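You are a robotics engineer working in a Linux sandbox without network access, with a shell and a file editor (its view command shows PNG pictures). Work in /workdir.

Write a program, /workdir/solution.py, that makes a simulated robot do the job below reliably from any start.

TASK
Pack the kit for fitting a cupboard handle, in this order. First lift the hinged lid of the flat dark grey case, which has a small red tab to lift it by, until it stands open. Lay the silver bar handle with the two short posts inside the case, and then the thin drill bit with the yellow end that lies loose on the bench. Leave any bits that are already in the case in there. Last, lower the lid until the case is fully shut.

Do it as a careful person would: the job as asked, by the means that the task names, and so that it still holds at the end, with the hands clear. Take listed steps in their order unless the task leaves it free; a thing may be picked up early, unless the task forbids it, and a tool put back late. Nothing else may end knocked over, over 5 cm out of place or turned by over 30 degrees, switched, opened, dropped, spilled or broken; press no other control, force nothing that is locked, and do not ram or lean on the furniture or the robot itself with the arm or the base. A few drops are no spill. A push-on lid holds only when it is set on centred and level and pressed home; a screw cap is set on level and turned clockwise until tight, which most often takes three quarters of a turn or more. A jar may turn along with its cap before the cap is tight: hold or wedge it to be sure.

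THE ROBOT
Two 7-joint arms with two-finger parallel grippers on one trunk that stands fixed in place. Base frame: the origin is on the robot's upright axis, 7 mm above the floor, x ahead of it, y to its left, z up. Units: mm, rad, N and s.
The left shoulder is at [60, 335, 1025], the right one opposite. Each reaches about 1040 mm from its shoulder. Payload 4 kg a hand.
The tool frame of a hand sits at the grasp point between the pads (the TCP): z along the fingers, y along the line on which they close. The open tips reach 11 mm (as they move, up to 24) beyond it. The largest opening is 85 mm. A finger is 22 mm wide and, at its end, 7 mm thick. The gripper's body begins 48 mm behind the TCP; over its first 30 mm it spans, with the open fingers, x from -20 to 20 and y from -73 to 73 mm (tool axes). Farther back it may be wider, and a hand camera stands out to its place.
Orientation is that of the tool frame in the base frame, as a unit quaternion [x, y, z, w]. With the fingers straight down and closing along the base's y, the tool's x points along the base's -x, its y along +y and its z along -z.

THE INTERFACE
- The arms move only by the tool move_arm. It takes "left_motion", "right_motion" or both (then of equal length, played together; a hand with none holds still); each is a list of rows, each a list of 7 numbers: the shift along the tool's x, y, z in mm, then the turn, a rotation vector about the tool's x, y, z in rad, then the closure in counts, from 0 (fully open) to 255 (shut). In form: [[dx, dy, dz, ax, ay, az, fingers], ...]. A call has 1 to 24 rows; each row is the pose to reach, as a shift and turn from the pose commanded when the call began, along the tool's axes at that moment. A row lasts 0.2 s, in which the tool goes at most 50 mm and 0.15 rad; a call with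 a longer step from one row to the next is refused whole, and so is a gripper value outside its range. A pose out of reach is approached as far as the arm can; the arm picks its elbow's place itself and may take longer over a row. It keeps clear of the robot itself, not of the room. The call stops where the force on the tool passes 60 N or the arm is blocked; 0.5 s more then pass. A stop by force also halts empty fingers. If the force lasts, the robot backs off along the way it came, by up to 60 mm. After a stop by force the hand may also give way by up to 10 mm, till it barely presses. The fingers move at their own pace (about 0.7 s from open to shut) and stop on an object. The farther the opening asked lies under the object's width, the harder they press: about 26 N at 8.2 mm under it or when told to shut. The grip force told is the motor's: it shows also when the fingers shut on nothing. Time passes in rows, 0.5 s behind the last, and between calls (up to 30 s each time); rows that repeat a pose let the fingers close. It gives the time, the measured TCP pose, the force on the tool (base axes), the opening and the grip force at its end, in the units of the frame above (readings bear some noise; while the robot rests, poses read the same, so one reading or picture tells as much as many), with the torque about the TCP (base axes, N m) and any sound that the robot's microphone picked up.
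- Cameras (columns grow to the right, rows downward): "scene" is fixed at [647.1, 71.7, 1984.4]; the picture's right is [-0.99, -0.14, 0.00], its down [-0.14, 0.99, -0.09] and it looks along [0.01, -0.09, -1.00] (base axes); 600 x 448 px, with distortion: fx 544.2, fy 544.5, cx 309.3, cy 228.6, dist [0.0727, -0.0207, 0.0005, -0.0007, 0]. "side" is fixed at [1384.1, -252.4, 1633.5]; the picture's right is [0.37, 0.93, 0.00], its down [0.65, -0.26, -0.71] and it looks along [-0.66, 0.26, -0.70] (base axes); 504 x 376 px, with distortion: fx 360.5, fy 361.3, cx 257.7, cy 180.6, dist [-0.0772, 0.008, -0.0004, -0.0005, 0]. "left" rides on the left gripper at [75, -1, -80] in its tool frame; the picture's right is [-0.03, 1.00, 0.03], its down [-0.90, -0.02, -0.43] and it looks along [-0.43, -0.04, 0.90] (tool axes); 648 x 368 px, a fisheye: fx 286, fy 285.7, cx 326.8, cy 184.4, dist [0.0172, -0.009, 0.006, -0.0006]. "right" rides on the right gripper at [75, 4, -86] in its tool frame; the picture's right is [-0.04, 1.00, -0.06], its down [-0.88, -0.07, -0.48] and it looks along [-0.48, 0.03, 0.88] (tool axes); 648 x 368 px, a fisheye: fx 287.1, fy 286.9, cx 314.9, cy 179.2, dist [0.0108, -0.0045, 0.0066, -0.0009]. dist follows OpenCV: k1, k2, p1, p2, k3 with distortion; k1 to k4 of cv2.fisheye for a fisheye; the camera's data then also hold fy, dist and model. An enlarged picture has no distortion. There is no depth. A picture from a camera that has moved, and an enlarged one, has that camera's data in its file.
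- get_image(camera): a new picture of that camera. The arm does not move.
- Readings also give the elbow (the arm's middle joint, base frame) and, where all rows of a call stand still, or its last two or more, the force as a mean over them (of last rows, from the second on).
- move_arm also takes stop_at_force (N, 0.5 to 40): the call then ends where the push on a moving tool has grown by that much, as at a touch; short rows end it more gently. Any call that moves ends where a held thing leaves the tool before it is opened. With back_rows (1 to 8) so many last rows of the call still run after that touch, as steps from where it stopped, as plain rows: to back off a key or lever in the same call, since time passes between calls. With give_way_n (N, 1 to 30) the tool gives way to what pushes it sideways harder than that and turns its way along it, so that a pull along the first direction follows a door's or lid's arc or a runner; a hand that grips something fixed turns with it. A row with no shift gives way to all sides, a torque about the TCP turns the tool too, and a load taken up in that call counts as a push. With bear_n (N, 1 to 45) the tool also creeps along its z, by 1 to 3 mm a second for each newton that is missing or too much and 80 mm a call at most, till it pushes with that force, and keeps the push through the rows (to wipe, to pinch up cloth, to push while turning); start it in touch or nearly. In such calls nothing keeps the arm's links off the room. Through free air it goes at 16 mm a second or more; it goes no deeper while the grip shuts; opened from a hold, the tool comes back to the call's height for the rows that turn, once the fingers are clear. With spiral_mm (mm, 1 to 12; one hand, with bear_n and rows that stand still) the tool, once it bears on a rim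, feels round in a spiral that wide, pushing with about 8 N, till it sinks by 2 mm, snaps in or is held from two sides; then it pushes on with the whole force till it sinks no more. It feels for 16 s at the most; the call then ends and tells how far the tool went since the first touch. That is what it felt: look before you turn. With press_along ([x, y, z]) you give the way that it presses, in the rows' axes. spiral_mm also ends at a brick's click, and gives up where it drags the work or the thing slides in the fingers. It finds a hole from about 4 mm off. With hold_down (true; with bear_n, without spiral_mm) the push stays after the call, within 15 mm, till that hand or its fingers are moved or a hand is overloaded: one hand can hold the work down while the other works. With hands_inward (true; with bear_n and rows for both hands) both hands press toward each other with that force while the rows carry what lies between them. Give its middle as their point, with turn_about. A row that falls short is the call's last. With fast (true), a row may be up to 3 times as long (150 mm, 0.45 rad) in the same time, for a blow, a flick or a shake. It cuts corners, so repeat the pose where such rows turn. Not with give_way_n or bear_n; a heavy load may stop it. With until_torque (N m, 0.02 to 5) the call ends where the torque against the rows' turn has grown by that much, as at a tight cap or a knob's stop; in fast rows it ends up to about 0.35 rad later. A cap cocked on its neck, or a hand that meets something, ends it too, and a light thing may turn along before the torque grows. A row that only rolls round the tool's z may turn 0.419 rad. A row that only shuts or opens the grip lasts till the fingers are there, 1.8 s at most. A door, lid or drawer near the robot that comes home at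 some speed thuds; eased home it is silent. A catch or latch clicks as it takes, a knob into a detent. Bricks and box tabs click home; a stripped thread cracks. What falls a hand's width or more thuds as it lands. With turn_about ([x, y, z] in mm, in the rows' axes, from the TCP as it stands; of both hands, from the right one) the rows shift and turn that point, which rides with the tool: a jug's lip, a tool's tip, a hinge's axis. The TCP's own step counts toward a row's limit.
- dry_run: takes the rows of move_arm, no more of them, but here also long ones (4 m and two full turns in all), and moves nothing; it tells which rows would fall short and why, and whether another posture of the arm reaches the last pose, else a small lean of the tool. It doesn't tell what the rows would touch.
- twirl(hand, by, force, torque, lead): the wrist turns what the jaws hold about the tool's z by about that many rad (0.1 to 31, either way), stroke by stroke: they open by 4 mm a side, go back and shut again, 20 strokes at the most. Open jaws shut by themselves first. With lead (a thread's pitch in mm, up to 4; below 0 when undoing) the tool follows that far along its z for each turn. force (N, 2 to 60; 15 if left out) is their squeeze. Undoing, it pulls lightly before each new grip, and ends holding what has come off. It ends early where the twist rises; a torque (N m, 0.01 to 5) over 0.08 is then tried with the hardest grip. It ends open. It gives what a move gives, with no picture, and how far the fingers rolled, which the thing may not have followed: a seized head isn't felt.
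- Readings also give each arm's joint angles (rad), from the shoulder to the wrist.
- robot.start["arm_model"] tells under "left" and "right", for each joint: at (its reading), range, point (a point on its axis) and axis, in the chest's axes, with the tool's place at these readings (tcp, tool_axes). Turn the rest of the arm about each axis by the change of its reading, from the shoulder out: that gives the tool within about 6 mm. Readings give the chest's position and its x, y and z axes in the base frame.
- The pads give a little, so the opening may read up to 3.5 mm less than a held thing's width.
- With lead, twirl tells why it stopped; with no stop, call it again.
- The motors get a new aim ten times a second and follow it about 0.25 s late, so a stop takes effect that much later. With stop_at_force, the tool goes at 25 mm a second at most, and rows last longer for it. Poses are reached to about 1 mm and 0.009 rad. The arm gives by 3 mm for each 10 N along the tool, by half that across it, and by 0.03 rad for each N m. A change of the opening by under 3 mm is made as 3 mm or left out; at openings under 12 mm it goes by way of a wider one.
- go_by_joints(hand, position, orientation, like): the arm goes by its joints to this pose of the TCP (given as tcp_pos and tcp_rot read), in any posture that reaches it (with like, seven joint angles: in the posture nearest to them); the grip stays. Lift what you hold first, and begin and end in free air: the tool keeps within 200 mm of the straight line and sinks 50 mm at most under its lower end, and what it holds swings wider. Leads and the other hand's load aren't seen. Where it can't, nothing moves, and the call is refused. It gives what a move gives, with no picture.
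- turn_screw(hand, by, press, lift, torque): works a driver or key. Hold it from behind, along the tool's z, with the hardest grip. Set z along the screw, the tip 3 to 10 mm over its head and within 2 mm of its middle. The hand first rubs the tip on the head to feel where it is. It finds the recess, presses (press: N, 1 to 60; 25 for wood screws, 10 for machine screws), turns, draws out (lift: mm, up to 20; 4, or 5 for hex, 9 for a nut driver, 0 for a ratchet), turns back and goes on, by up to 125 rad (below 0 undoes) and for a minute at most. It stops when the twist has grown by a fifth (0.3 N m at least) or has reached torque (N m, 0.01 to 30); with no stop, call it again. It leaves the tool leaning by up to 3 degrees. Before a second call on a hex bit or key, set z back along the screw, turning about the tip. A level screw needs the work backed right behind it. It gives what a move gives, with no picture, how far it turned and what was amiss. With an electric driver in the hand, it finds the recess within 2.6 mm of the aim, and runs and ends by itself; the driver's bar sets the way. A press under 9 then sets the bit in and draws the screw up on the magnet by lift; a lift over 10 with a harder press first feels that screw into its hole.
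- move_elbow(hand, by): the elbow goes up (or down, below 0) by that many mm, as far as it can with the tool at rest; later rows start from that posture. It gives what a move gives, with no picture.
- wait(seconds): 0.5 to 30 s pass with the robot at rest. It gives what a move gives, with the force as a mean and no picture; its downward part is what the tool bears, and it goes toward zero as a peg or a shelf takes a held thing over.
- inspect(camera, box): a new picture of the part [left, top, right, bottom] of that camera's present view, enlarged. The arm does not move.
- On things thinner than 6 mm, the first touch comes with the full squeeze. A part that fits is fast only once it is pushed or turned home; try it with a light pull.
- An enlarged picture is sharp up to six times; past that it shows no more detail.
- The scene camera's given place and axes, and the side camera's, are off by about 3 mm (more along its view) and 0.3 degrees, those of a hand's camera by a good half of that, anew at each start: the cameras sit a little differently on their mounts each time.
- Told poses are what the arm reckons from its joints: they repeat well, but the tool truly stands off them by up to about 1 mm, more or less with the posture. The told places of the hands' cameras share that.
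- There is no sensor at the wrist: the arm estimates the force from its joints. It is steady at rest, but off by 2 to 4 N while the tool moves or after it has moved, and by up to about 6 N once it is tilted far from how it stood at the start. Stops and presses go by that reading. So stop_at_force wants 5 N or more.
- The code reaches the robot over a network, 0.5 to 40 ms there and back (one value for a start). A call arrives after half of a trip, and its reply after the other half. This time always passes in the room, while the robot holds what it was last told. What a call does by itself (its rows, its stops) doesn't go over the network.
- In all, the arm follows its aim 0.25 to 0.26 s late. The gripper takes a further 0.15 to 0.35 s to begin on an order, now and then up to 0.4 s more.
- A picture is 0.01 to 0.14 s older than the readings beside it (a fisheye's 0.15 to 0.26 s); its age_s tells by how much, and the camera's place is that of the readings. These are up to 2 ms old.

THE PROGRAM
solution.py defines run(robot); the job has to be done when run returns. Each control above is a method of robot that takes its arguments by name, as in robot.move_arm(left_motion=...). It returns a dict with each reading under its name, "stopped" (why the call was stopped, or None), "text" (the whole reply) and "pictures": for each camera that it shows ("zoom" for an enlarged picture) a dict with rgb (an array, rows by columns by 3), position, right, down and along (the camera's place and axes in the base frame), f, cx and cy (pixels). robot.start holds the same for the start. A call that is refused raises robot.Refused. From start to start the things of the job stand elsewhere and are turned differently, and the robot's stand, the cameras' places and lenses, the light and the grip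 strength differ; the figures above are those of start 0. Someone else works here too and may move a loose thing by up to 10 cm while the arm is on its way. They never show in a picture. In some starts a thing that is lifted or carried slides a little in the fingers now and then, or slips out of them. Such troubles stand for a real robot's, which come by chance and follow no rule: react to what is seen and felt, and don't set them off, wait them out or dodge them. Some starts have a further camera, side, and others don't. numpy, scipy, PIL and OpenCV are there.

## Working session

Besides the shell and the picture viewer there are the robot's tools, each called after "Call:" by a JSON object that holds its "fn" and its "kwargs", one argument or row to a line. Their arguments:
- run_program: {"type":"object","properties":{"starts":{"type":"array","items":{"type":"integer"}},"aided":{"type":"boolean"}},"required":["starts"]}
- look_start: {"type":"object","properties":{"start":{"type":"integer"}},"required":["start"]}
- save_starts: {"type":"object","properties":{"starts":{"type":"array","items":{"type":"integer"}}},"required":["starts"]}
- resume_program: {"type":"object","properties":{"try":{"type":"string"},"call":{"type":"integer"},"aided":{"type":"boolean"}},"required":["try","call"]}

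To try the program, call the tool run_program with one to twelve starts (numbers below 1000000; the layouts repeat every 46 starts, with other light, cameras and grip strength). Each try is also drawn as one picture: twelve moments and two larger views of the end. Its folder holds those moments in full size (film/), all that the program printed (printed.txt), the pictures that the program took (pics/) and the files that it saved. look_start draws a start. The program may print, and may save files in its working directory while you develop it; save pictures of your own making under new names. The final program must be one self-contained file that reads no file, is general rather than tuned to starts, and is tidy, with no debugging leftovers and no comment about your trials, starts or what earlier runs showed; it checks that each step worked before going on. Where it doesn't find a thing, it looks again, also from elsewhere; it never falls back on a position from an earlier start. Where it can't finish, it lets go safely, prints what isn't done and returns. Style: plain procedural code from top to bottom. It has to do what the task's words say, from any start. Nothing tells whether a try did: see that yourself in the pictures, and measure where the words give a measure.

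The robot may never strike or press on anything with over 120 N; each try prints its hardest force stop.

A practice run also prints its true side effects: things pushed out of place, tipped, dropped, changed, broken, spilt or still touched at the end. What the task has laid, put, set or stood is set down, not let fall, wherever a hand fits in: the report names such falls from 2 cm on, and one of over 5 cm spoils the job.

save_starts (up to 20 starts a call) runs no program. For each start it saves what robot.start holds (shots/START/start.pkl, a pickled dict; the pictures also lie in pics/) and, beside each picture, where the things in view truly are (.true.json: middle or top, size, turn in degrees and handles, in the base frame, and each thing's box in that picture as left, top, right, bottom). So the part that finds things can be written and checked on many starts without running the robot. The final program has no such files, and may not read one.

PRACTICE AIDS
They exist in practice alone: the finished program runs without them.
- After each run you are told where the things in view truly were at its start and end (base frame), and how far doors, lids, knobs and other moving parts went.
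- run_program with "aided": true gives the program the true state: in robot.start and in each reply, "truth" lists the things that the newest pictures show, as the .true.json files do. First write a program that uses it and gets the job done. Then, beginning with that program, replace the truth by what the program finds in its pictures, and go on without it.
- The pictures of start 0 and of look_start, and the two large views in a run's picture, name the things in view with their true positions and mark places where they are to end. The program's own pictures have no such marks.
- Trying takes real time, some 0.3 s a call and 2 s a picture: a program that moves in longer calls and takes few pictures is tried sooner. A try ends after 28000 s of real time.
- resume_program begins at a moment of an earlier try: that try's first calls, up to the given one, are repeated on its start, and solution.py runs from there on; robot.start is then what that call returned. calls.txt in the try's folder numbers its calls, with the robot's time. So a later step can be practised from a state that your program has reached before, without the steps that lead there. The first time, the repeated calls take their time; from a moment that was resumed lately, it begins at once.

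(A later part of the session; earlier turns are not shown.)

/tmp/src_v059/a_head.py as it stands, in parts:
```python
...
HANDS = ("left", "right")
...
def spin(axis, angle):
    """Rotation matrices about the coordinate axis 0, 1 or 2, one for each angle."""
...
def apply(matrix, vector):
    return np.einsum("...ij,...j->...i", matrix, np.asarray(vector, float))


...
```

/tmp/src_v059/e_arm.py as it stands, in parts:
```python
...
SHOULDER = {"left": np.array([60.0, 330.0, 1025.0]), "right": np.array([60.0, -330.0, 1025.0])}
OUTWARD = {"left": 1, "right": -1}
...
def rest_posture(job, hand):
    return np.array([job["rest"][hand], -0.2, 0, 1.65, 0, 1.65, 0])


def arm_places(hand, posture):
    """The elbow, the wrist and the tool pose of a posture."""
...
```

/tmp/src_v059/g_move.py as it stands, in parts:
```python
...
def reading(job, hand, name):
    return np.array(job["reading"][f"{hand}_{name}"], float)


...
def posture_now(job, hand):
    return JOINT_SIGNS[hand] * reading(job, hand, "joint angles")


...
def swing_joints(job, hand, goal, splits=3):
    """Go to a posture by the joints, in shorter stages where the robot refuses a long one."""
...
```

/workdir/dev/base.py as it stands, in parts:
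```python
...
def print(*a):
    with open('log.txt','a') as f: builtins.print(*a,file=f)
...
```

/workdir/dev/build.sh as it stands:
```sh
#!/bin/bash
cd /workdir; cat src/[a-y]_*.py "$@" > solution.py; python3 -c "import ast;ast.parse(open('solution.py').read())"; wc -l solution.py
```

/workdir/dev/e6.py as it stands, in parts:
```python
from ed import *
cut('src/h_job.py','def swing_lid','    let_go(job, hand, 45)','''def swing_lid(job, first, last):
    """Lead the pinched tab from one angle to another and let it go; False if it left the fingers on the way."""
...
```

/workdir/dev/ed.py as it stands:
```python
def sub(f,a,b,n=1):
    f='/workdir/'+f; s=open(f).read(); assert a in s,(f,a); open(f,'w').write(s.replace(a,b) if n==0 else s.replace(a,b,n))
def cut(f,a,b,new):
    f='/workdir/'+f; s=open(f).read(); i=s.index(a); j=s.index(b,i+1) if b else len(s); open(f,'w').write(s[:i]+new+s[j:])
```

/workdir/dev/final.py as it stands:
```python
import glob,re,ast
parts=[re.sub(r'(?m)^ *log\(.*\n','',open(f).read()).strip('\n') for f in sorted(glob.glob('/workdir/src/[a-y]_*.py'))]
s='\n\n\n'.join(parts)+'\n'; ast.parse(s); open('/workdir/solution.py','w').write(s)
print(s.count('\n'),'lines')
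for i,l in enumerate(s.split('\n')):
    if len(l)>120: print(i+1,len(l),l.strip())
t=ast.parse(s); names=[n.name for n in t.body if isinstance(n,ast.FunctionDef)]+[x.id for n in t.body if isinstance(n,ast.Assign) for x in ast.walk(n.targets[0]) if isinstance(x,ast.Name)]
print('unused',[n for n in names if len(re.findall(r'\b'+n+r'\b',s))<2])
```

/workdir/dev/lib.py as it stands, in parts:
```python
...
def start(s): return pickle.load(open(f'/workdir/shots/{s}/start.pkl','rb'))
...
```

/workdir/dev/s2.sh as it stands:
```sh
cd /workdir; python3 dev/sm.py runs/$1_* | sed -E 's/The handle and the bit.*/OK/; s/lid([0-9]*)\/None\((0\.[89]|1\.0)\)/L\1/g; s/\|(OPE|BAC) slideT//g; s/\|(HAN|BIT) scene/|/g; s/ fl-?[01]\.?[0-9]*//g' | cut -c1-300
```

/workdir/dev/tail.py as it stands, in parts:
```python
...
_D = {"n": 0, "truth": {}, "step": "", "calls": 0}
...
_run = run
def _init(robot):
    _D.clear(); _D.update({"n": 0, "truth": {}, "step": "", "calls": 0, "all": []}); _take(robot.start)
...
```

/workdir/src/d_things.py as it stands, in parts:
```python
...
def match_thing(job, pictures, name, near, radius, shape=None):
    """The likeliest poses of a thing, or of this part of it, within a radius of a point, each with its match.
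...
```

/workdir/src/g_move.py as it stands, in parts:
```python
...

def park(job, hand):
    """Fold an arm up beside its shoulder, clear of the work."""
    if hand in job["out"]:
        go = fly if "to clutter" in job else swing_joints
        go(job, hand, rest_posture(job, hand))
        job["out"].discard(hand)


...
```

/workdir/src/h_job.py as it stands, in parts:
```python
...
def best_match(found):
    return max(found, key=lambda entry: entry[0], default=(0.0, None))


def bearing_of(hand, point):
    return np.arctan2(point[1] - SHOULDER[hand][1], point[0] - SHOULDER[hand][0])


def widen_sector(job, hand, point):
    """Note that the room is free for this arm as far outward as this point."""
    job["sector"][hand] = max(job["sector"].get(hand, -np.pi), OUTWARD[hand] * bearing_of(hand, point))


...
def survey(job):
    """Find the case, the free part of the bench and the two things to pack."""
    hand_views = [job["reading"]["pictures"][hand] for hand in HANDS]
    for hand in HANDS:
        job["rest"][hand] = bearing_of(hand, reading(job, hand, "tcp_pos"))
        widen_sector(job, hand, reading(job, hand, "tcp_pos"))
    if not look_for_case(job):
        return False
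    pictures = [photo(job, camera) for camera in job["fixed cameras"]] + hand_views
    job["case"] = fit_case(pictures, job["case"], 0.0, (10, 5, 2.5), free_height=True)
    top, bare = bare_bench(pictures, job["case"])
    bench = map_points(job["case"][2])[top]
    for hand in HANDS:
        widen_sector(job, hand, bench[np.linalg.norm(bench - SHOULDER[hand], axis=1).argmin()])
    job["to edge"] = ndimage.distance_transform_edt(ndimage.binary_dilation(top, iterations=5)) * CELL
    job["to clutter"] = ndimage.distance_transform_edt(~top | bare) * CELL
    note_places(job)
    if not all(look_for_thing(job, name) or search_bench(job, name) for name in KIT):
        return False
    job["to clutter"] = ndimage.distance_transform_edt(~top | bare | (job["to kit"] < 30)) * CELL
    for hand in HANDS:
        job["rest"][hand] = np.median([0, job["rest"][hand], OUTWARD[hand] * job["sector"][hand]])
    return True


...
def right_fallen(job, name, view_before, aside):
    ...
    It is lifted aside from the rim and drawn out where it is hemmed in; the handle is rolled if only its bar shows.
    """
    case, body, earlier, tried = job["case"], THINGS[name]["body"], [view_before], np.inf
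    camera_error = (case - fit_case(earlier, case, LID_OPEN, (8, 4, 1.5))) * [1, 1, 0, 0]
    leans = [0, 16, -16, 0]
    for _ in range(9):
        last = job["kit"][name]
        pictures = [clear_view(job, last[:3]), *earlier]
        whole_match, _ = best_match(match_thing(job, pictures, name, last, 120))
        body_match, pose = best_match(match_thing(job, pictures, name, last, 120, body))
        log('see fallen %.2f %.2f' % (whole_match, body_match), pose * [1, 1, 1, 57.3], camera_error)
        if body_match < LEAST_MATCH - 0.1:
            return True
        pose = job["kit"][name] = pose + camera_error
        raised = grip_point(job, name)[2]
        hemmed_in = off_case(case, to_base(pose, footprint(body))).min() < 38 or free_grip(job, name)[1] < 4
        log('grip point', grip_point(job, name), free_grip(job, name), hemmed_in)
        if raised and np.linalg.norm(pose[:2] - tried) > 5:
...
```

View /workdir/dev/m0.png

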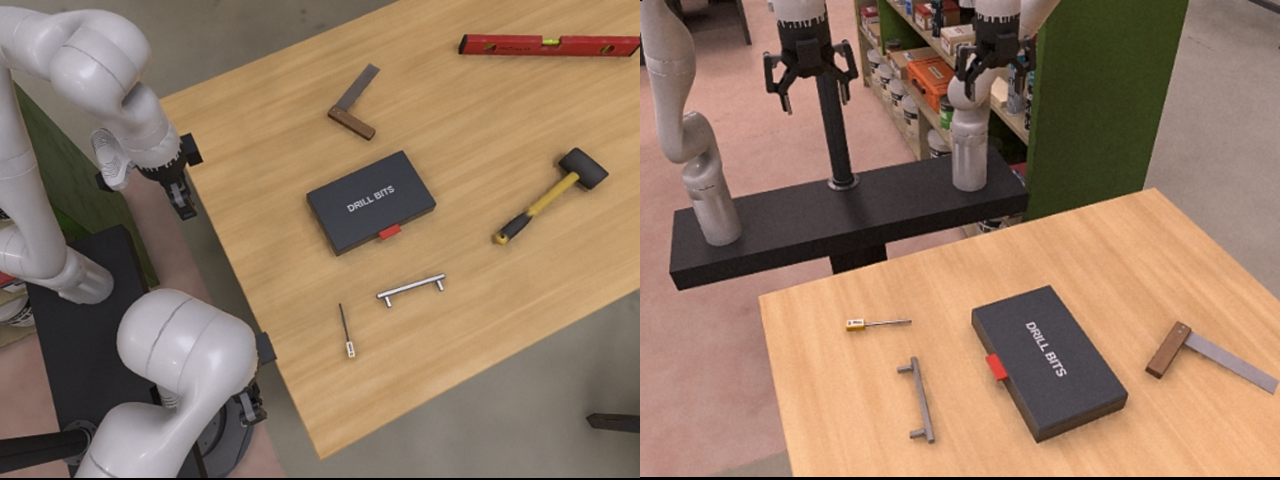

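```bash
cd /workdir/dev; python3 - <<'E'
from ed import *
import glob
f=[f[9:] for f in glob.glob('/workdir/src/*.py') if 'def park(' in open(f).read()][0]
sub(f,'''def park(job, hand):''','''def draw_elbow_in(job, hand):
    """Bring an elbow that stands out sideways straight in over the shoulder, or it would swing wide as that turns."""
    shoulder, rest = posture_now(job, hand)[0], job["rest"][hand]
    if abs(rest - shoulder) > 0.6:
        swing_joints(job, hand, np.array([shoulder, 0, rest - shoulder, 1.45, 0, 1.65, posture_now(job, hand)[6]]))


def park(job, hand):''')
sub('src/h_job.py','''        widen_sector(job, hand, reading(job, hand, "tcp_pos"))
''','''        widen_sector(job, hand, reading(job, hand, "tcp_pos"))
        draw_elbow_in(job, hand)
''')
sub('src/h_job.py','''        whole_match, _ = best_match(match_thing(job, pictures, name, last, 120))
''','''        whole_match = max(best_match(match_thing(job, views, name, last, 120))[0] for views in (pictures, pictures[:1]))
''')
E
cat > q1.py <<'E'
exec(open('/workdir/dev/lib.py').read())
import os
print(np.round(start(0)['arm_model']['left']['range'],2).tolist())
rows=[]
for s in sorted(int(s) for s in os.listdir('/workdir/shots')):
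    st=start(s); job={'reading':st,'rest':{}}
    for h in HANDS:
        q=posture_now(job,h); r=job['rest'][h]=bearing_of(h,reading(job,h,'tcp_pos')); g=rest_posture(job,h)
        u=np.array([q[0],0,r-q[0],1.45,0,1.65,q[6]]); two=abs(r-q[0])>0.6
        P=np.vstack([np.linspace(q,u,20),np.linspace(u,g,20)]) if two else np.linspace(q,g,40)
        e,w,t=arm_places(h,P); side=OUTWARD[h]*apply(spin(2,r),[0,1,0]); f=lambda p:(p-SHOULDER[h])@side
        ah=(e-SHOULDER[h])@apply(spin(2,r),[1,0,0])
        rows.append((two,s,h[0],round(r-q[0],1),round(f(e)[0]),round(f(e)[ah<20].max()),round(f(w).max()),round(f(t[:,:3,3]).max()),round(f(t[:,:3,3]).min()),round(t[:,2,3].min())))
print('two s h dq elbow0 elbow_behind wrist tcpmax tcpmin z')
for r in rows:
    if r[0]: print(*r[1:],end=' | ')
R=np.array([r[4:] for r in rows if not r[0]]); print('\n',R.max(0),R.min(0))
E
python3 q1.py; cd ..; cat > dev/x9.py <<'E'
def run(robot):
    _init(robot); _D['stop'] = 'open'
    try: _run(robot)
    except StopIteration: print('stopped')
E
dev/build.sh dev/tail.py dev/x9.py
```

```text
[[-3.05, 3.05], [-2.2, 2.2], [-3.05, 3.05], [0.03, 2.53], [-3.05, 3.05], [-2.04, 2.04], [-3.05, 3.05]]
two s h dq elbow0 elbow_behind wrist tcpmax tcpmin z
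7 l 0.8 37 37 18 6 0 1166 | 8 l 0.9 30 30 18 5 0 1166 | 10 l 1.8 159 77 35 13 -5 1160 | 11 l -1.0 77 29 6 6 -6 1166 | 20 l 1.0 46 46 20 6 0 1166 | 23 l 1.1 57 57 23 8 -1 1166 | 24 r 1.0 -96 0 7 12 -6 1166 | 26 l 1.9 188 51 36 13 -2 1159 | 29 l 1.9 166 45 36 14 0 1159 | 34 l -1.1 124 40 6 6 -7 1166 | 36 l 2.0 195 43 37 13 -2 1158 | 37 r -1.8 121 96 34 14 0 1161 | 40 l 0.7 -34 15 16 5 0 1166 | 42 r 1.1 118 38 6 6 -7 1166 | 44 l 1.3 107 107 27 9 -3 1166 | 45 l 0.7 -30 14 15 4 0 1166 | 47 r 0.8 69 18 5 5 -5 1166 | 50 l 1.7 141 112 34 13 -1 1161 | 53 l 1.3 -62 26 27 10 0 1166 | 1062 l 2.0 205 36 37 13 -3 1154 | 
 [  42   16   17    5    0 1166] [ -16    0    0    0   -7 1166]
1797 solution.py
```

Call:
{"fn": "run_program", "kwargs": {
  "starts": [1062,36,26,42,53,37],
  "aided": true
}}

```text
start 1062: the program ran to its end; ended at 38 s after 15 calls; force stops 0; side effects: none; picture: runs/064_start1062/film.png
truly, at the start (base frame, mm): bit case lid middle [747.0, 216.0, 882.0], turned to -0.0 degrees (shut 0.0, open 100.0); bar handle middle [744.0, -12.0, 848.0], turned 174.0 degrees; bit case top [747.0, 218.0, 846.0], turned 3.0 degrees; drill bit middle [569.0, -30.0, 850.0], turned 78.0 degrees
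truly, at the end (base frame, mm): bit case lid middle [747.0, 216.0, 882.0], turned to -0.0 degrees (shut 0.0, open 100.0); bar handle middle [744.0, -12.0, 848.0], turned 174.0 degrees; bit case top [747.0, 218.0, 846.0], turned 3.0 degrees; drill bit middle [569.0, -30.0, 850.0], turned 78.0 degrees; bit case middle [747.0, 218.0, 860.0], turned 3.0 degrees; try square middle [873.0, 482.0, 848.0], turned 31.0 degrees
truly, parts that move: bit case lid turns from 0 (shut) to 100 (open) degrees: -0 at the start, -0 to -0 on the way, -0 at the end
stopped

start 36: the program ran to its end; ended at 38 s after 15 calls; force stops 0; side effects: none; picture: runs/064_start36/film.png
truly, at the start (base frame, mm): bit case lid middle [630.0, 143.0, 885.0], turned to -0.0 degrees (shut 0.0, open 100.0); bar handle middle [716.0, -129.0, 851.0], turned 78.0 degrees; bit case top [630.0, 141.0, 850.0], turned 168.0 degrees; drill bit middle [526.0, -137.0, 854.0], turned -150.0 degrees; bit case middle [630.0, 141.0, 864.0], turned 168.0 degrees
truly, at the end (base frame, mm): bit case lid middle [630.0, 143.0, 885.0], turned to -0.0 degrees (shut 0.0, open 100.0); bar handle middle [716.0, -129.0, 851.0], turned 78.0 degrees; drill bit middle [526.0, -137.0, 854.0], turned -150.0 degrees; bit case middle [630.0, 141.0, 864.0], turned 168.0 degrees; try square middle [858.0, 368.0, 851.0], turned 9.0 degrees
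truly, parts that move: bit case lid turns from 0 (shut) to 100 (open) degrees: -0 at the start, -0 to -0 on the way, -0 at the end
stopped

start 26: the program ran to its end; ended at 38 s after 15 calls; force stops 0; side effects: none; picture: runs/064_start26/film.png
truly, at the start (base frame, mm): bit case lid middle [551.0, 269.0, 889.0], turned to -0.0 degrees (shut 0.0, open 100.0); bar handle middle [840.0, -131.0, 855.0], turned -66.0 degrees; bit case top [551.0, 267.0, 853.0], turned 180.0 degrees; drill bit middle [492.0, -135.0, 857.0], turned 124.0 degrees; bit case middle [551.0, 267.0, 867.0], turned 180.0 degrees
truly, at the end (base frame, mm): bit case lid middle [551.0, 269.0, 889.0], turned to -0.0 degrees (shut 0.0, open 100.0); bar handle middle [840.0, -131.0, 855.0], turned -66.0 degrees; bit case top [551.0, 267.0, 853.0], turned 180.0 degrees; drill bit middle [492.0, -135.0, 857.0], turned 124.0 degrees; bit case middle [551.0, 267.0, 867.0], turned 180.0 degrees; try square middle [801.0, 443.0, 855.0], turned 77.0 degrees
truly, parts that move: bit case lid turns from 0 (shut) to 100 (open) degrees: -0 at the start, -0 to -0 on the way, -0 at the end
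stopped

start 42: the program ran to its end; ended at 39 s after 17 calls; force stops 0; side effects: none; picture: runs/064_start42/film.png
truly, at the start (base frame, mm): bit case lid middle [822.0, 1.0, 889.0], turned to -0.0 degrees (shut 0.0, open 100.0); bar handle middle [767.0, -221.0, 854.0], turned 7.0 degrees; bit case top [821.0, 2.0, 853.0], turned 51.0 degrees; drill bit middle [609.0, -227.0, 857.0], turned 100.0 degrees
truly, at the end (base frame, mm): bit case lid middle [822.0, 1.0, 889.0], turned to -0.0 degrees (shut 0.0, open 100.0); bar handle middle [767.0, -221.0, 854.0], turned 7.0 degrees; bit case top [821.0, 2.0, 853.0], turned 51.0 degrees; drill bit middle [609.0, -227.0, 857.0], turned 100.0 degrees; bit case middle [821.0, 2.0, 867.0], turned 51.0 degrees; try square middle [1003.0, 360.0, 855.0], turned 46.0 degrees
truly, parts that move: bit case lid turns from 0 (shut) to 100 (open) degrees: -0 at the start, -0 to -0 on the way, -0 at the end
stopped

start 53: the program ran to its end; ended at 37 s after 15 calls; force stops 0; side effects: none; picture: runs/064_start53/film.png
truly, at the start (base frame, mm): bit case lid middle [577.0, 354.0, 891.0], turned to -0.0 degrees (shut 0.0, open 100.0); bar handle middle [709.0, -214.0, 857.0], turned 4.0 degrees; bit case top [578.0, 353.0, 855.0], turned -154.0 degrees; drill bit middle [515.0, 71.0, 859.0], turned 118.0 degrees; bit case middle [578.0, 353.0, 869.0], turned -154.0 degrees
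truly, at the end (base frame, mm): bit case lid middle [577.0, 354.0, 891.0], turned to -0.0 degrees (shut 0.0, open 100.0); bar handle middle [709.0, -214.0, 857.0], turned 4.0 degrees; bit case top [578.0, 353.0, 855.0], turned -154.0 degrees; drill bit middle [515.0, 71.0, 859.0], turned 118.0 degrees; bit case middle [578.0, 353.0, 869.0], turned -154.0 degrees; try square middle [892.0, 475.0, 857.0], turned 36.0 degrees
truly, parts that move: bit case lid turns from 0 (shut) to 100 (open) degrees: -0 at the start, -0 to -0 on the way, -0 at the end
stopped

start 37: the program ran to its end; ended at 36 s after 15 calls; force stops 0; side effects: none; picture: runs/064_start37/film.png
truly, at the start (base frame, mm): bit case lid middle [597.0, -21.0, 888.0], turned to -0.0 degrees (shut 0.0, open 100.0); bar handle middle [659.0, -303.0, 854.0], turned -40.0 degrees; bit case top [598.0, -22.0, 852.0], turned -153.0 degrees; drill bit middle [530.0, -282.0, 856.0], turned 76.0 degrees; bit case middle [598.0, -22.0, 866.0], turned -153.0 degrees
truly, at the end (base frame, mm): bit case lid middle [597.0, -21.0, 888.0], turned to -0.0 degrees (shut 0.0, open 100.0); bar handle middle [659.0, -303.0, 854.0], turned -40.0 degrees; bit case top [598.0, -22.0, 852.0], turned -153.0 degrees; drill bit middle [530.0, -282.0, 856.0], turned 76.0 degrees; bit case middle [598.0, -22.0, 866.0], turned -153.0 degrees; try square middle [903.0, 288.0, 854.0], turned -28.0 degrees
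truly, parts that move: bit case lid turns from 0 (shut) to 100 (open) degrees: -0 at the start, -0 to -0 on the way, -0 at the end
stopped
```

```bash
cd /workdir; for d in runs/064_*; do grep -E "^  [1-3] go|REFUSED" $d/log.txt | sed -E 's/F \[[^]]*\] w [0-9. ]*//; s/  +/ /g' | cut -c1-200; done; grep -lE "leant|hardest" runs/064_*/log.txt; echo ---; cat runs/05[4-7]_*/log.txt runs/06*/log.txt | grep -oE "\[['\"].*['\"]\]$" | python3 -c "
import sys,re,ast,collections
C=collections.Counter()
for l in sys.stdin:
    try:
        for n in ast.literal_eval(l): C[re.sub(r'[-\d.]+|left|right','#',n)[:170]]+=1
    except Exception: pass
for k,v in C.most_common(25): print(v,k)"
```

```text
 1 go_b l n0 t3 [ 378. 263.3 1174. ] q [-2. 0.1 2. 1.5 -0.1 1.7 2.4] {'dq': 0.19} 
 2 go_b l n0 t10 [ 295.7 280.1 1165.9] q [-0.2 -0.2 0. 1.7 -0. 1.6 0. ] {'dq': 0.01} 
 3 go_b r n0 t18 [ 241. -170.2 1165.8] q [ 0.7 -0.2 0. 1.6 0. 1.6 -0. ] {'dq': 0.03} 
 1 go_b l n0 t3 [ 378.6 267.2 1174.3] q [-2. 0.1 2. 1.5 -0.1 1.7 2.5] {'dq': 0.19} 
 2 go_b l n0 t11 [ 296.9 283.3 1166.1] q [-0.2 -0.2 0. 1.6 0. 1.7 0. ] {'dq': 0.01} 
 3 go_b r n0 t18 [ 242.5 -171.8 1165.6] q [ 0.6 -0.2 0.1 1.6 0. 1.7 -0. ] {'dq': 0.07} 
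 1 go_b l n0 t3 [ 377.3 260. 1174.7] q [-2. 0.1 2. 1.5 -0.1 1.7 2.4] {'dq': 0.18} 
 2 go_b l n0 t10 [ 295.2 278.3 1166. ] q [-0.2 -0.2 0. 1.6 0. 1.7 -0. ] {'dq': 0.03} 
 3 go_b r n0 t18 [ 249.2 -179.9 1165.7] q [ 0.6 -0.2 0. 1.6 0. 1.6 -0. ] {'dq': 0.06} 
 1 go_b r n0 t2 [ 378.1 -265. 1175. ] q [ 1.8 -0.2 -1.3 1.5 -0.2 1.7 -2.3] {'dq': 0.44} 
 2 go_b l n0 t9 [ 252.7 184.6 1166.3] q [-0.6 -0.2 -0. 1.6 -0. 1.7 0. ] {'dq': 0.02} 
 3 go_b r n0 t17 [ 296.2 -282.4 1165.8] q [ 0.2 -0.2 -0. 1.7 -0. 1.6 0. ] {'dq': 0.02} 
 1 go_b r n0 t2 [ 377.5 -262. 1174.9] q [-0.8 0. 1.1 1.4 -0. 1.6 -2.5] {'dq': 0.08} 
 2 go_b l n0 t10 [ 259.1 194.6 1166.6] q [-0.5 -0.2 -0. 1.6 -0. 1.7 0. ] {'dq': 0.07} 
 3 go_b r n0 t18 [ 296. -279.4 1165.9] q [ 0.2 -0.2 0. 1.6 0. 1.7 -0. ] {'dq': 0.03} 
 1 go_b l n0 t2 [ 381.6 377.1 1174.2] q [-1.1 -0.1 1.2 1.5 0.1 1.7 -2.8] {'dq': 0.12} 
 2 go_b l n0 t10 [ 298.7 365.4 1166.3] q [ 0.1 -0.2 0. 1.6 0. 1.7 -0. ] {'dq': 0.04} 
 3 go_b r n0 t18 [ 242.7 -173. 1165.8] q [ 0.6 -0.2 0. 1.7 0. 1.6 -0. ] {'dq': 0.06} 
---
372 stops so far: #
366 stopped in row # (# hand): the force on the tool changed by as much as was asked; the commanded pose now lies on the row's line, as far along as the tool got
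245 hardest press of base, trunk or arm so far: # N
49 heard: click
14 stopped in row # (# hand): the held thing # the tool; the commanded pose is now the measured one
4 the # forearm leant on something, up to # N
3 stopped (# hand): the arm was blocked (forearm on something outside); the commanded pose is now the measured one
2 stopped in row # (# hand): the arm was blocked (hand on the other arm); the commanded pose is now the measured one
```

```bash
cd /workdir/dev; python3 - <<'E'
from ed import *
import glob
f=[f[9:] for f in glob.glob('/workdir/src/*.py') if 'def park(' in open(f).read()][0]
cut(f,'def draw_elbow_in(','def park(','''def draw_elbow_in(job, hand):
    """Lean the upper arm inward before the shoulder turns far, or the elbow would sweep the room beside the robot."""
    posture = posture_now(job, hand)
    turn = job["rest"][hand] - posture[0]
    if abs(turn) > 0.6:
        lean = 0.15 * OUTWARD[hand] * np.sign(turn)
        swing_joints(job, hand, np.array([posture[0], lean, turn, 1.45, 0, 1.65, posture[6]]))


''')
E
sed -i 's/u=np.array(\[q\[0\],0,/u=np.array([q[0],0.15*OUTWARD[h]*np.sign(r-q[0]),/' q1.py; python3 q1.py; cd ..; python3 dev/final.py; dev/build.sh dev/tail.py
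```

```text
[[-3.05, 3.05], [-2.2, 2.2], [-3.05, 3.05], [0.03, 2.53], [-3.05, 3.05], [-2.04, 2.04], [-3.05, 3.05]]
two s h dq elbow0 elbow_behind wrist tcpmax tcpmin z
7 l 0.8 37 37 10 6 -15 1140 | 8 l 0.9 30 30 10 5 -15 1141 | 10 l 1.8 159 68 21 13 -23 1148 | 11 l -1.0 77 23 6 6 -20 1166 | 20 l 1.0 46 46 12 6 -17 1143 | 23 l 1.1 57 57 13 8 -19 1145 | 24 r 1.0 -96 0 5 6 -20 1166 | 26 l 1.9 188 48 22 13 -22 1147 | 29 l 1.9 166 50 22 14 -22 1147 | 34 l -1.1 124 40 6 6 -21 1166 | 36 l 2.0 195 39 23 13 -22 1147 | 37 r -1.8 121 93 21 14 -23 1148 | 40 l 0.7 -34 9 9 5 -13 1137 | 42 r 1.1 118 36 6 6 -21 1166 | 44 l 1.3 107 107 16 9 -21 1147 | 45 l 0.7 -30 8 8 2 -12 1135 | 47 r 0.8 69 21 5 5 -18 1166 | 50 l 1.7 141 110 20 13 -23 1148 | 53 l 1.3 -62 15 16 10 -21 1147 | 1062 l 2.0 205 43 23 13 -22 1147 | 
 [  42   16   17    5    0 1166] [ -16    0    0    0   -7 1166]
1706 lines
unused []
1795 solution.py
```

Call:
{"fn": "run_program", "kwargs": {
  "starts": [1062,1060,1066,37,1075,1076,1077,1078,1079,1080,1081,1084]
}}

```text
start 1062: the program ran to its end; ended at 321 s after 144 calls; force stops 0; side effects: none; picture: runs/065_start1062/film.png
truly, at the start (base frame, mm): bit case lid middle [747.0, 216.0, 882.0], turned to -0.0 degrees (shut 0.0, open 100.0); bar handle middle [744.0, -12.0, 848.0], turned 174.0 degrees; bit case top [747.0, 218.0, 846.0], turned 3.0 degrees; drill bit middle [569.0, -30.0, 850.0], turned 78.0 degrees
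truly, at the end (base frame, mm): bit case lid middle [746.0, 214.0, 882.0], turned to -0.0 degrees (shut 0.0, open 100.0); bar handle middle [740.0, 180.0, 852.0], turned 1.0 degrees; bit case top [746.0, 216.0, 846.0], turned 3.0 degrees; drill bit middle [800.0, 223.0, 854.0], turned -178.0 degrees
truly, parts that move: bit case lid turns from 0 (shut) to 100 (open) degrees: -0 at the start, -0 to 100 on the way, -0 at the end
The handle and the bit are in the case, and the lid is shut.

start 1060: the program ran to its end; ended at 430 s after 193 calls; force stops 0; side effects: none; picture: runs/065_start1060/film.png
truly, at the start (base frame, mm): bit case lid middle [770.0, 91.0, 886.0], turned to -0.0 degrees (shut 0.0, open 100.0); bar handle middle [867.0, -223.0, 852.0], turned -168.0 degrees; bit case top [770.0, 92.0, 850.0], turned 21.0 degrees; drill bit middle [596.0, -131.0, 854.0], turned -156.0 degrees
truly, at the end (base frame, mm): bit case lid middle [768.0, 93.0, 886.0], turned to -0.0 degrees (shut 0.0, open 100.0); bar handle middle [771.0, 58.0, 860.0], turned 20.0 degrees; bit case top [767.0, 95.0, 850.0], turned 21.0 degrees; drill bit middle [812.0, 115.0, 858.0], turned -159.0 degrees; screw box middle [78.0, 679.0, 1234.0], turned -8.0 degrees
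truly, parts that move: bit case lid turns from 0 (shut) to 100 (open) degrees: -0 at the start, -0 to 100 on the way, -0 at the end
The handle and the bit are in the case, and the lid is shut.

start 1066: the program ran to its end; ended at 319 s after 140 calls; force stops 0; side effects: none; picture: runs/065_start1066/film.png
truly, at the start (base frame, mm): bit case lid middle [658.0, 216.0, 885.0], turned to -0.0 degrees (shut 0.0, open 100.0); bar handle middle [666.0, 13.0, 852.0], turned 4.0 degrees; bit case top [657.0, 215.0, 849.0], turned 133.0 degrees; drill bit middle [559.0, -80.0, 853.0], turned 177.0 degrees
truly, at the end (base frame, mm): bit case lid middle [657.0, 216.0, 885.0], turned to -0.0 degrees (shut 0.0, open 100.0); bar handle middle [691.0, 236.0, 856.0], turned 133.0 degrees; bit case top [656.0, 215.0, 849.0], turned 133.0 degrees; drill bit middle [618.0, 249.0, 857.0], turned -47.0 degrees
truly, parts that move: bit case lid turns from 0 (shut) to 100 (open) degrees: -0 at the start, -0 to 100 on the way, -0 at the end
The handle and the bit are in the case, and the lid is shut.

start 37: the program ran to its end; ended at 318 s after 137 calls; force stops 0; side effects: none; picture: runs/065_start37/film.png
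truly, at the start (base frame, mm): bit case lid middle [597.0, -21.0, 888.0], turned to -0.0 degrees (shut 0.0, open 100.0); bar handle middle [659.0, -303.0, 854.0], turned -40.0 degrees; bit case top [598.0, -22.0, 852.0], turned -153.0 degrees; drill bit middle [530.0, -282.0, 856.0], turned 76.0 degrees; bit case middle [598.0, -22.0, 866.0], turned -153.0 degrees
truly, at the end (base frame, mm): bit case lid middle [597.0, -20.0, 888.0], turned to -0.0 degrees (shut 0.0, open 100.0); bar handle middle [583.0, 16.0, 862.0], turned -151.0 degrees; bit case top [598.0, -21.0, 852.0], turned -152.0 degrees; drill bit middle [552.0, -51.0, 860.0], turned 28.0 degrees; sealant cartridge middle [108.0, 531.0, 906.0], turned -5.0 degrees
truly, parts that move: bit case lid turns from 0 (shut) to 100 (open) degrees: -0 at the start, -0 to 100 on the way, -0 at the end
The handle and the bit are in the case, and the lid is shut.

start 1075: the program ran to its end; ended at 358 s after 178 calls; force stops 0; side effects: none; picture: runs/065_start1075/film.png
truly, at the start (base frame, mm): bit case lid middle [619.0, 82.0, 881.0], turned to -0.0 degrees (shut 0.0, open 100.0); bar handle middle [700.0, -238.0, 847.0], turned 36.0 degrees; bit case top [620.0, 84.0, 845.0], turned -14.0 degrees; drill bit middle [526.0, -178.0, 849.0], turned 82.0 degrees; bit case middle [620.0, 84.0, 859.0], turned -14.0 degrees
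truly, at the end (base frame, mm): bit case lid middle [622.0, 93.0, 890.0], turned to 6.4 degrees (shut 0.0, open 100.0); bar handle middle [667.0, 43.0, 868.0], turned -14.0 degrees; bit case top [622.0, 94.0, 845.0], turned -13.0 degrees; drill bit middle [532.0, 112.0, 853.0], turned 92.0 degrees
truly, parts that move: bit case lid turns from 0 (shut) to 100 (open) degrees: -0 at the start, -0 to 100 on the way, 6.4 at the end
Not done: the lid isn't fully shut.

start 1076: the program ran to its end; ended at 314 s after 140 calls; force stops 0; side effects: none; picture: runs/065_start1076/film.png
truly, at the start (base frame, mm): bit case lid middle [734.0, 269.0, 896.0], turned to -0.0 degrees (shut 0.0, open 100.0); bar handle middle [817.0, -82.0, 862.0], turned -26.0 degrees; bit case top [733.0, 270.0, 860.0], turned 24.0 degrees; drill bit middle [667.0, -46.0, 864.0], turned -82.0 degrees
truly, at the end (base frame, mm): bit case lid middle [733.0, 273.0, 896.0], turned to -0.0 degrees (shut 0.0, open 100.0); bar handle middle [721.0, 225.0, 866.0], turned 23.0 degrees; bit case top [733.0, 275.0, 860.0], turned 23.0 degrees; drill bit middle [801.0, 307.0, 868.0], turned 113.0 degrees
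truly, parts that move: bit case lid turns from 0 (shut) to 100 (open) degrees: -0 at the start, -0 to 100 on the way, -0 at the end
The handle and the bit are in the case, and the lid is shut.

start 1077: the program ran to its end; ended at 350 s after 156 calls; force stops 0; side effects: none; picture: runs/065_start1077/film.png
truly, at the start (base frame, mm): bit case lid middle [780.0, 217.0, 891.0], turned to -0.0 degrees (shut 0.0, open 100.0); bar handle middle [743.0, -132.0, 858.0], turned 44.0 degrees; bit case top [781.0, 218.0, 856.0], turned -79.0 degrees; drill bit middle [516.0, -89.0, 860.0], turned -95.0 degrees
truly, at the end (base frame, mm): bit case lid middle [779.0, 215.0, 891.0], turned to -0.0 degrees (shut 0.0, open 100.0); bar handle middle [747.0, 214.0, 866.0], turned -80.0 degrees; bit case top [781.0, 216.0, 856.0], turned -80.0 degrees; drill bit middle [795.0, 159.0, 864.0], turned 101.0 degrees
truly, parts that move: bit case lid turns from 0 (shut) to 100 (open) degrees: -0 at the start, -0 to 99.9 on the way, -0 at the end
The handle and the bit are in the case, and the lid is shut.

start 1078: the program ran to its end; ended at 319 s after 142 calls; force stops 0; side effects: none; picture: runs/065_start1078/film.png
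truly, at the start (base frame, mm): bit case lid middle [600.0, 361.0, 891.0], turned to -0.0 degrees (shut 0.0, open 100.0); bar handle middle [625.0, -137.0, 857.0], turned 17.0 degrees; bit case top [599.0, 361.0, 855.0], turned 100.0 degrees; drill bit middle [540.0, 64.0, 859.0], turned 89.0 degrees; bit case middle [599.0, 361.0, 869.0], turned 100.0 degrees
truly, at the end (base frame, mm): bit case lid middle [600.0, 361.0, 891.0], turned to -0.0 degrees (shut 0.0, open 100.0); bar handle middle [637.0, 361.0, 864.0], turned 100.0 degrees; bit case top [599.0, 361.0, 855.0], turned 99.0 degrees; drill bit middle [587.0, 412.0, 863.0], turned -81.0 degrees; drill bit middle [546.0, 363.0, 862.0], turned 99.0 degrees; drill bit middle [584.0, 349.0, 862.0], turned 99.0 degrees; sealant cartridge middle [-3.0, 565.0, 908.0], turned -44.0 degrees; bit case middle [599.0, 361.0, 869.0], turned 99.0 degrees; drill bit middle [614.0, 375.0, 862.0], turned 99.0 degrees
truly, parts that move: bit case lid turns from 0 (shut) to 100 (open) degrees: -0 at the start, -0 to 100 on the way, -0 at the end
The handle and the bit are in the case, and the lid is shut.

start 1079: the program ran to its end; ended at 355 s after 154 calls; force stops 0; side effects: none; picture: runs/065_start1079/film.png
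truly, at the start (base frame, mm): bit case lid middle [657.0, 136.0, 885.0], turned to -0.0 degrees (shut 0.0, open 100.0); bar handle middle [713.0, -125.0, 852.0], turned -144.0 degrees; bit case top [656.0, 135.0, 849.0], turned 100.0 degrees; drill bit middle [501.0, -113.0, 853.0], turned -124.0 degrees
truly, at the end (base frame, mm): bit case lid middle [656.0, 138.0, 885.0], turned to -0.0 degrees (shut 0.0, open 100.0); bar handle middle [693.0, 132.0, 860.0], turned 99.0 degrees; bit case top [654.0, 137.0, 849.0], turned 99.0 degrees; drill bit middle [644.0, 185.0, 857.0], turned -81.0 degrees; screw box middle [115.0, 668.0, 1233.0], turned -9.0 degrees
truly, parts that move: bit case lid turns from 0 (shut) to 100 (open) degrees: -0 at the start, -0 to 98.2 on the way, -0 at the end
The handle and the bit are in the case, and the lid is shut.

start 1080: the program ran to its end; ended at 320 s after 143 calls; force stops 0; side effects: none; picture: runs/065_start1080/film.png
truly, at the start (base frame, mm): bit case lid middle [779.0, 170.0, 894.0], turned to -0.0 degrees (shut 0.0, open 100.0); bar handle middle [791.0, -134.0, 860.0], turned -15.0 degrees; bit case top [780.0, 170.0, 858.0], turned -84.0 degrees; drill bit middle [611.0, -174.0, 862.0], turned 106.0 degrees
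truly, at the end (base frame, mm): bit case lid middle [777.0, 171.0, 894.0], turned to -0.0 degrees (shut 0.0, open 100.0); bar handle middle [742.0, 176.0, 868.0], turned -84.0 degrees; bit case top [778.0, 171.0, 858.0], turned -84.0 degrees; drill bit middle [785.0, 125.0, 866.0], turned 97.0 degrees
truly, parts that move: bit case lid turns from 0 (shut) to 100 (open) degrees: -0 at the start, -0 to 100 on the way, -0 at the end
The handle and the bit are in the case, and the lid is shut.

start 1081: the program ran to its end; ended at 323 s after 141 calls; force stops 0; side effects: none; picture: runs/065_start1081/film.png
truly, at the start (base frame, mm): bit case lid middle [756.0, 226.0, 886.0], turned to -0.0 degrees (shut 0.0, open 100.0); bar handle middle [668.0, -83.0, 853.0], turned 152.0 degrees; bit case top [757.0, 225.0, 850.0], turned -112.0 degrees; drill bit middle [524.0, -95.0, 854.0], turned -136.0 degrees
truly, at the end (base frame, mm): bit case lid middle [757.0, 227.0, 886.0], turned to -0.0 degrees (shut 0.0, open 100.0); bar handle middle [728.0, 250.0, 861.0], turned -111.0 degrees; bit case top [759.0, 227.0, 850.0], turned -111.0 degrees; drill bit middle [742.0, 182.0, 858.0], turned 68.0 degrees
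truly, parts that move: bit case lid turns from 0 (shut) to 100 (open) degrees: -0 at the start, -0 to 100 on the way, -0 at the end
The handle and the bit are in the case, and the lid is shut.

start 1084: the program ran to its end; ended at 430 s after 184 calls; force stops 0; side effects: none; picture: runs/065_start1084/film.png
truly, at the start (base frame, mm): bit case lid middle [551.0, 269.0, 889.0], turned to -0.0 degrees (shut 0.0, open 100.0); bar handle middle [840.0, -131.0, 855.0], turned -66.0 degrees; bit case top [551.0, 267.0, 853.0], turned 180.0 degrees; drill bit middle [492.0, -135.0, 857.0], turned 124.0 degrees; bit case middle [551.0, 267.0, 867.0], turned 180.0 degrees
truly, at the end (base frame, mm): bit case lid middle [549.0, 267.0, 889.0], turned to -0.0 degrees (shut 0.0, open 100.0); bar handle middle [556.0, 303.0, 863.0], turned 179.0 degrees; bit case top [549.0, 265.0, 853.0], turned 179.0 degrees; drill bit middle [494.0, 263.0, 861.0], turned -1.0 degrees; bit case middle [549.0, 265.0, 867.0], turned 179.0 degrees; drill bit middle [539.0, 282.0, 860.0], turned -179.0 degrees; drill bit middle [538.0, 214.0, 861.0], turned 179.0 degrees; drill bit middle [559.0, 248.0, 861.0], turned 179.0 degrees
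truly, parts that move: bit case lid turns from 0 (shut) to 100 (open) degrees: -0 at the start, -0 to 98.9 on the way, -0 at the end
The handle and the bit are in the case, and the lid is shut.
```

```bash
cd /workdir; dev/s2.sh 065 | sed -E 's/lid[0-9./()None]* //g'; grep -lE "leant|hardest|other arm" runs/065_*/log.txt; grep -hE "^  1 go" runs/065_*/log.txt | grep -oE "dq': [0-9.]+" | tr '\n' ' '; echo; awk '/STEP handle/,0' runs/065_start1075/log.txt | grep -v "^  [0-9]* go_b" | sed -E 's/ q \[[^]]*\]//; s/  +/ /g; s/np.float64//g; s/T case.*//; s/\[.stops so far.*\]//' | cut -c1-170 | head -75
```

```text
1060:  relT7 L99 L100 | s0.97 SLIP@73 laid47 !carry scene fallen0.91/0.13 sh12 scene s0.91 s0.84 SLIP@90 laid47 !carry scene fallen0.91/0.14 sh4 scene s1.07 s0.82 SLIP@108 laid48 !carry scene fallen0.91/0.32 sh0 scene s0.92 s0.78 laid3 sh3620 | s1.01 laid2 sh892 |SHU L99 pr5.8  OK
1062:  relT7 L97 L97 | s0.95 laid6 sh2656 | s1.01 laid1 sh1188 |SHU L98 pr6.4  OK
1066:  relT11 L98 L99 | s0.93 laid1 sh2044 | s0.96 laid3 sh1456 |SHU L99 pr6.4  OK
1075:  relT6 L99 L99 | s0.86 SLIP@75 laid20 sh2900 | s1.0 laid1 sh1064 |SHU L100 pr18.7 pr18.3 pr18.0.5 !press_scene pr16.5 pr16.0 pr16.3.8 !press_scene  pr17.9 pr17.6 pr17.5.3 !press_Not done: the isn't fully shut.
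1076:  relT9 L101 L101 | s0.64 laid5 sh2708 | s1.0 laid2 sh1192 |SHU L99 pr6.2  OK
1077:  relT8 L97 L97 | s0.91 SLIP@73 laid48 !carry scene fallen0.88/0.45 sh16 scene s0.89 s0.92 laid5 sh3888 | s1.0 laid2 sh1208 |SHU L97 pr5.7  OK
1078:  relT9 L99 L99 | s0.99 laid5 sh3156 | s0.94 laid1 sh1504 |SHU L99 pr5.7  OK
1079:  relT0 L97 L96 | s1.01 SLIP@74 laid36 !carry scene fallen0.90/0.27 sh0 scene s1.05 s1.01 laid7 sh3424 | s0.99 laid1 sh1556 |SHU L96  OK
1080:  relT4 L98 L98 | s0.9 laid8 sh2960 | s0.9 laid1 sh980 |SHU L99 pr3.5  OK
1081:  relT12 L100 L100 | s0.76 laid9 sh3272 | s0.99 laid2 sh1020 |SHU L100 pr6.3  OK
1084:  relT8 L97 L98 | notran s0.94 drawF notran s0.71 notran s0.96 drawT s0.97 SLIP@97 laid47 !carry scene fallen0.89/0.82 sh0 scene s0.91 s0.97 laid9 sh2120 | s0.95 laid1 sh1316 |SHU L97 pr6.0  OK
37:  relT1 L97 L98 | s0.74 laid4 sh3340 | s0.83 laid-1 sh808 |SHU L97  OK
dq': 0.05 dq': 0.15 dq': 0.01 dq': 0.03 dq': 0.01 dq': 0.11 dq': 0.01 dq': 0.06 dq': 0.05 dq': 0.01 dq': 0.09 dq': 0.21 
=== STEP handle
 PIC 12 scene 
plan_transfer ['handle'] {'cost': 3.78, 'hand': 'right', 'grasp': [0.17, 0.0, -0.98], 'way': array([563.3, 81.9, 892.4, -4.1])} 0.5s
 66 move r n1 t148 [ 696.8 -254.9 935.2] F [ 0. 0.7 -0.3] w 85.2 0.0 
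 PIC 13 right 
see handle [(0.86, array([ 707.8, -247.7, 840.4, 36.8])), (0.37, array([ 608.4, -235.1, 840.4, 142.3]))]
 68 move r n1 t150 [ 696.8 -254.9 935.2] F [ 0. 0.7 -0.3] w 35.6 0.1 
 69 move r n3 t151 [ 705.6 -248.7 905.8] F [ 0.9 0.8 -0.1] w 35.6 0.1 
 70 move r n13 t155 [ 706.8 -249.2 872.6] F [-0.5 0.3 0.7] w 35.6 0.3 {'stop_at_force': 7} ["stopped in row 13 (right hand): the force on the tool changed by as much as w
 71 move r n1 t156 [ 707.7 -249.9 874.7] F [ 0.3 -0.1 2.5] w 11.5 31.9 
 72 move r n4 t157 [ 705.8 -247.9 915.6] F [ 0.2 0.8 -1.1] w 11.5 31.9 
 73 move r n24 t163 [595.9 81.6 917.2] F [-0.6 0. -1.7] w 11.5 31.7 
 74 move r n12 t166 [561.7 81.8 917.8] F [-0.1 -0.6 -1. ] w 11.5 31.4 
 75 move r n21 t168 [561.2 82.3 890.4] F [-0.5 0.4 -0.2] w 0.0 25.6 {'stop_at_force': 7} ['stopped in row 10 (right hand): the held thing left the tool; the commanded pos
laid 20.45448397337077 [-0.5 0.4 -0.2]
 76 move r n1 t169 [561.1 82.3 890.3] F [-0.6 0.3 0. ] w 20.1 0.0 
 77 move r n6 t171 [548.8 83.1 959.9] F [ 0.3 -1. -0.9] w 20.1 0.0 
 78 move r n1 t173 [548.9 83.1 959.8] F [ 0.3 -1. -0.7] w 85.2 0.1 
carry ['handle'] -> True case [574.9 132.2 840.4 -94.1] real 514
 PIC 14 right 
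match [0.7 0. ]
look_into_case [] -> True case [576.4 132.1 840.4 -94.1] real 525
shows 2900.0
=== STEP bit
 PIC 15 scene 
plan_transfer ['bit'] {'cost': 3.04, 'hand': 'right', 'grasp': [0.17, 0.0, -0.98], 'way': array([493.4, 92.9, 892.4, 100.9])} 0.7s
 PIC 16 right 
see bit [(1.0, array([ 520. , -220.1, 840.4, 81.5])), (0.31, array([ 533.2, -134.5, 840.4, 261.2]))]
 85 move r n1 t189 [ 517.9 -231.8 934.7] F [-0.8 0. -0.4] w 40.0 0.1 
 86 move r n3 t190 [ 520.1 -221.5 905.8] F [ 0.1 -0.2 -0.1] w 40.0 0.0 
 87 move r n13 t193 [ 519.5 -222.1 866.7] F [ 0.3 -0.2 0.1] w 40.0 0.0 {'stop_at_force': 7} 
 88 move r n1 t195 [ 519.5 -222. 866.7] F [ 0. -0.1 -0.5] w 16.1 31.3 
 89 move r n5 t196 [ 519.5 -221.7 919.1] F [ 1.1 -0.1 -1.1] w 16.1 31.7 
 90 move r n24 t202 [492.7 91. 917.4] F [-0.3 -0.8 -1.4] w 16.1 31.8 
 91 move r n21 t206 [493.2 91. 870.9] F [ 0.3 -1.2 0.8] w 16.1 31.8 {'stop_at_force': 7} ["stopped in row 18 (right hand): the force on the tool changed by as much as was
laid 0.9544839733707704 [ 0.3 -1.2 0.8]
 92 move r n1 t207 [493.2 91.1 870.9] F [ 0.4 -1.2 0.3] w 23.9 0.0 
 93 move r n6 t209 [494.9 78.8 940.2] F [ 0.8 -0.1 -0.8] w 23.9 0.2 
 94 move r n1 t211 [494.9 78.8 940.3] F [ 0.8 0. -0.8] w 84.9 0.0 
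carry ['bit'] -> True case [576.4 132.1 840.4 -94.1] real 610
 PIC 17 right 
match [0.7 0. ]
look_into_case [] -> True case [576.6 131.8 840.4 -94.1] real 628
shows 1064.0
=== STEP shut
 99 move l n1 t228 [ 584.6 245.6 1106.3] F [1.2 1.2 0.3] w 62.0 0.0 
 PIC 18 left 
lid seen 100 0.8977854
 102 move l n1 t230 [ 583.2 232.3 1096.4] F [-0.3 1.5 1.4] w 62.0 0.1 
 103 move l n15 t234 [ 584.3 232.5 1063.7] F [ 0.1 0.7 -0.2] w 62.0 0.1 {'stop_at_force': 12} 
 104 move l n1 t235 [ 584. 232.6 1064.1] F [1.3 1.7 3.6] w 49.6 31.4 
take_standing_tab [] -> True case [576.6 131.8 840.4 -94.1] real 669
 105 move l n1 t236 [ 584.1 232. 1064. ] F [0.3 1.2 2.8] w 49.6 20.0 
 106 move l n24 t242 [ 574.9 109.9 1037.5] F [1. 3. 1.4] w 49.6 19.6 
 107 move l n24 t247 [570.1 45.2 943. ] F [0.2 1.5 3.9] w 49.6 18.8 
 108 move l n9 t249 [568.9 39.4 905.5] F [-2.5 1.6 12.1] w 49.6 18.7 
 109 move l n1 t251 [568.8 39.7 904.5] F [-0.2 2.4 2.4] w 68.5 0.0 
 110 move l n3 t252 [571.4 65.6 936.2] F [-1.1 0.8 0.1] w 68.5 0.0 
 112 move l n1 t258 [571.9 69.6 978.4] F [-0.1 0.2 0.2] w 0.0 24.8 
 113 move l n4 t260 [572.8 70.5 927.6] F [-0.1 1.8 0.7] w 0.0 24.2 
 114 move l n12 t261 [573. 70.2 927.1] F [-0.5 1.9 2.5] w 0.0 23.9 {'stop_at_force': 7} ["stopped in row 4 (left hand): the force on the tool changed by as much as was as
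 115 move l n6 t263 [572.8 70. 924. ] F [-5.5 4.6 19.9] w 0.0 22.1 {'bear_n': 20} 
pressed 18.700000000000045 15.600000000000023
 116 move l n2 t264 [571.9 69.8 927.6] F [-0.3 1.5 0.1] w 0.0 24.6 
 117 move l n1 t264 [572. 69.9 926.3] F [-3.7 2.3 6.4] w 0.0 24.3 
 118 move l n11 t266 [572.1 69.9 926.7] F [-0.7 1.9 3.3] w 0.0 24.3 {'stop_at_force': 7} ["stopped in row 4 (left hand): the force on the tool changed by as much as was a
 119 move l n6 t267 [571.9 69.8 923.8] F [-10. 4.2 31.4] w 0.0 22.1 {'bear_n': 32} 
pressed 18.300000000000068 15.399999999999977
 120 move l n2 t268 [572.4 69.5 924.8] F [-2.8 0.9 10.7] w 0.0 24.8 
 121 move l n1 t269 [572.3 69.5 924.7] F [-3.6 1.3 12.8] w 0.0 22.1 
 122 move l n11 t270 [572.6 69.6 926.4] F [-0.9 -0.2 4.4] w 0.0 24.1 {'stop_at_force': 7} ["stopped in row 3 (left hand): the force on the tool changed by as much as was 
 123 move l n6 t272 [574.3 68.5 923.4] F [-10.7 4.7 42.4] w 0.0 21.5 {'bear_n': 45} 
pressed 18.0 15.0
 124 move l n2 t273 [574.8 68.6 924.2] F [ 2.4 -1.3 19.2] w 0.0 22.5 
 125 move l n1 t273 [574.7 68.5 924.1] F [ 6.4 -4.8 20.8] w 0.0 22.6 
```

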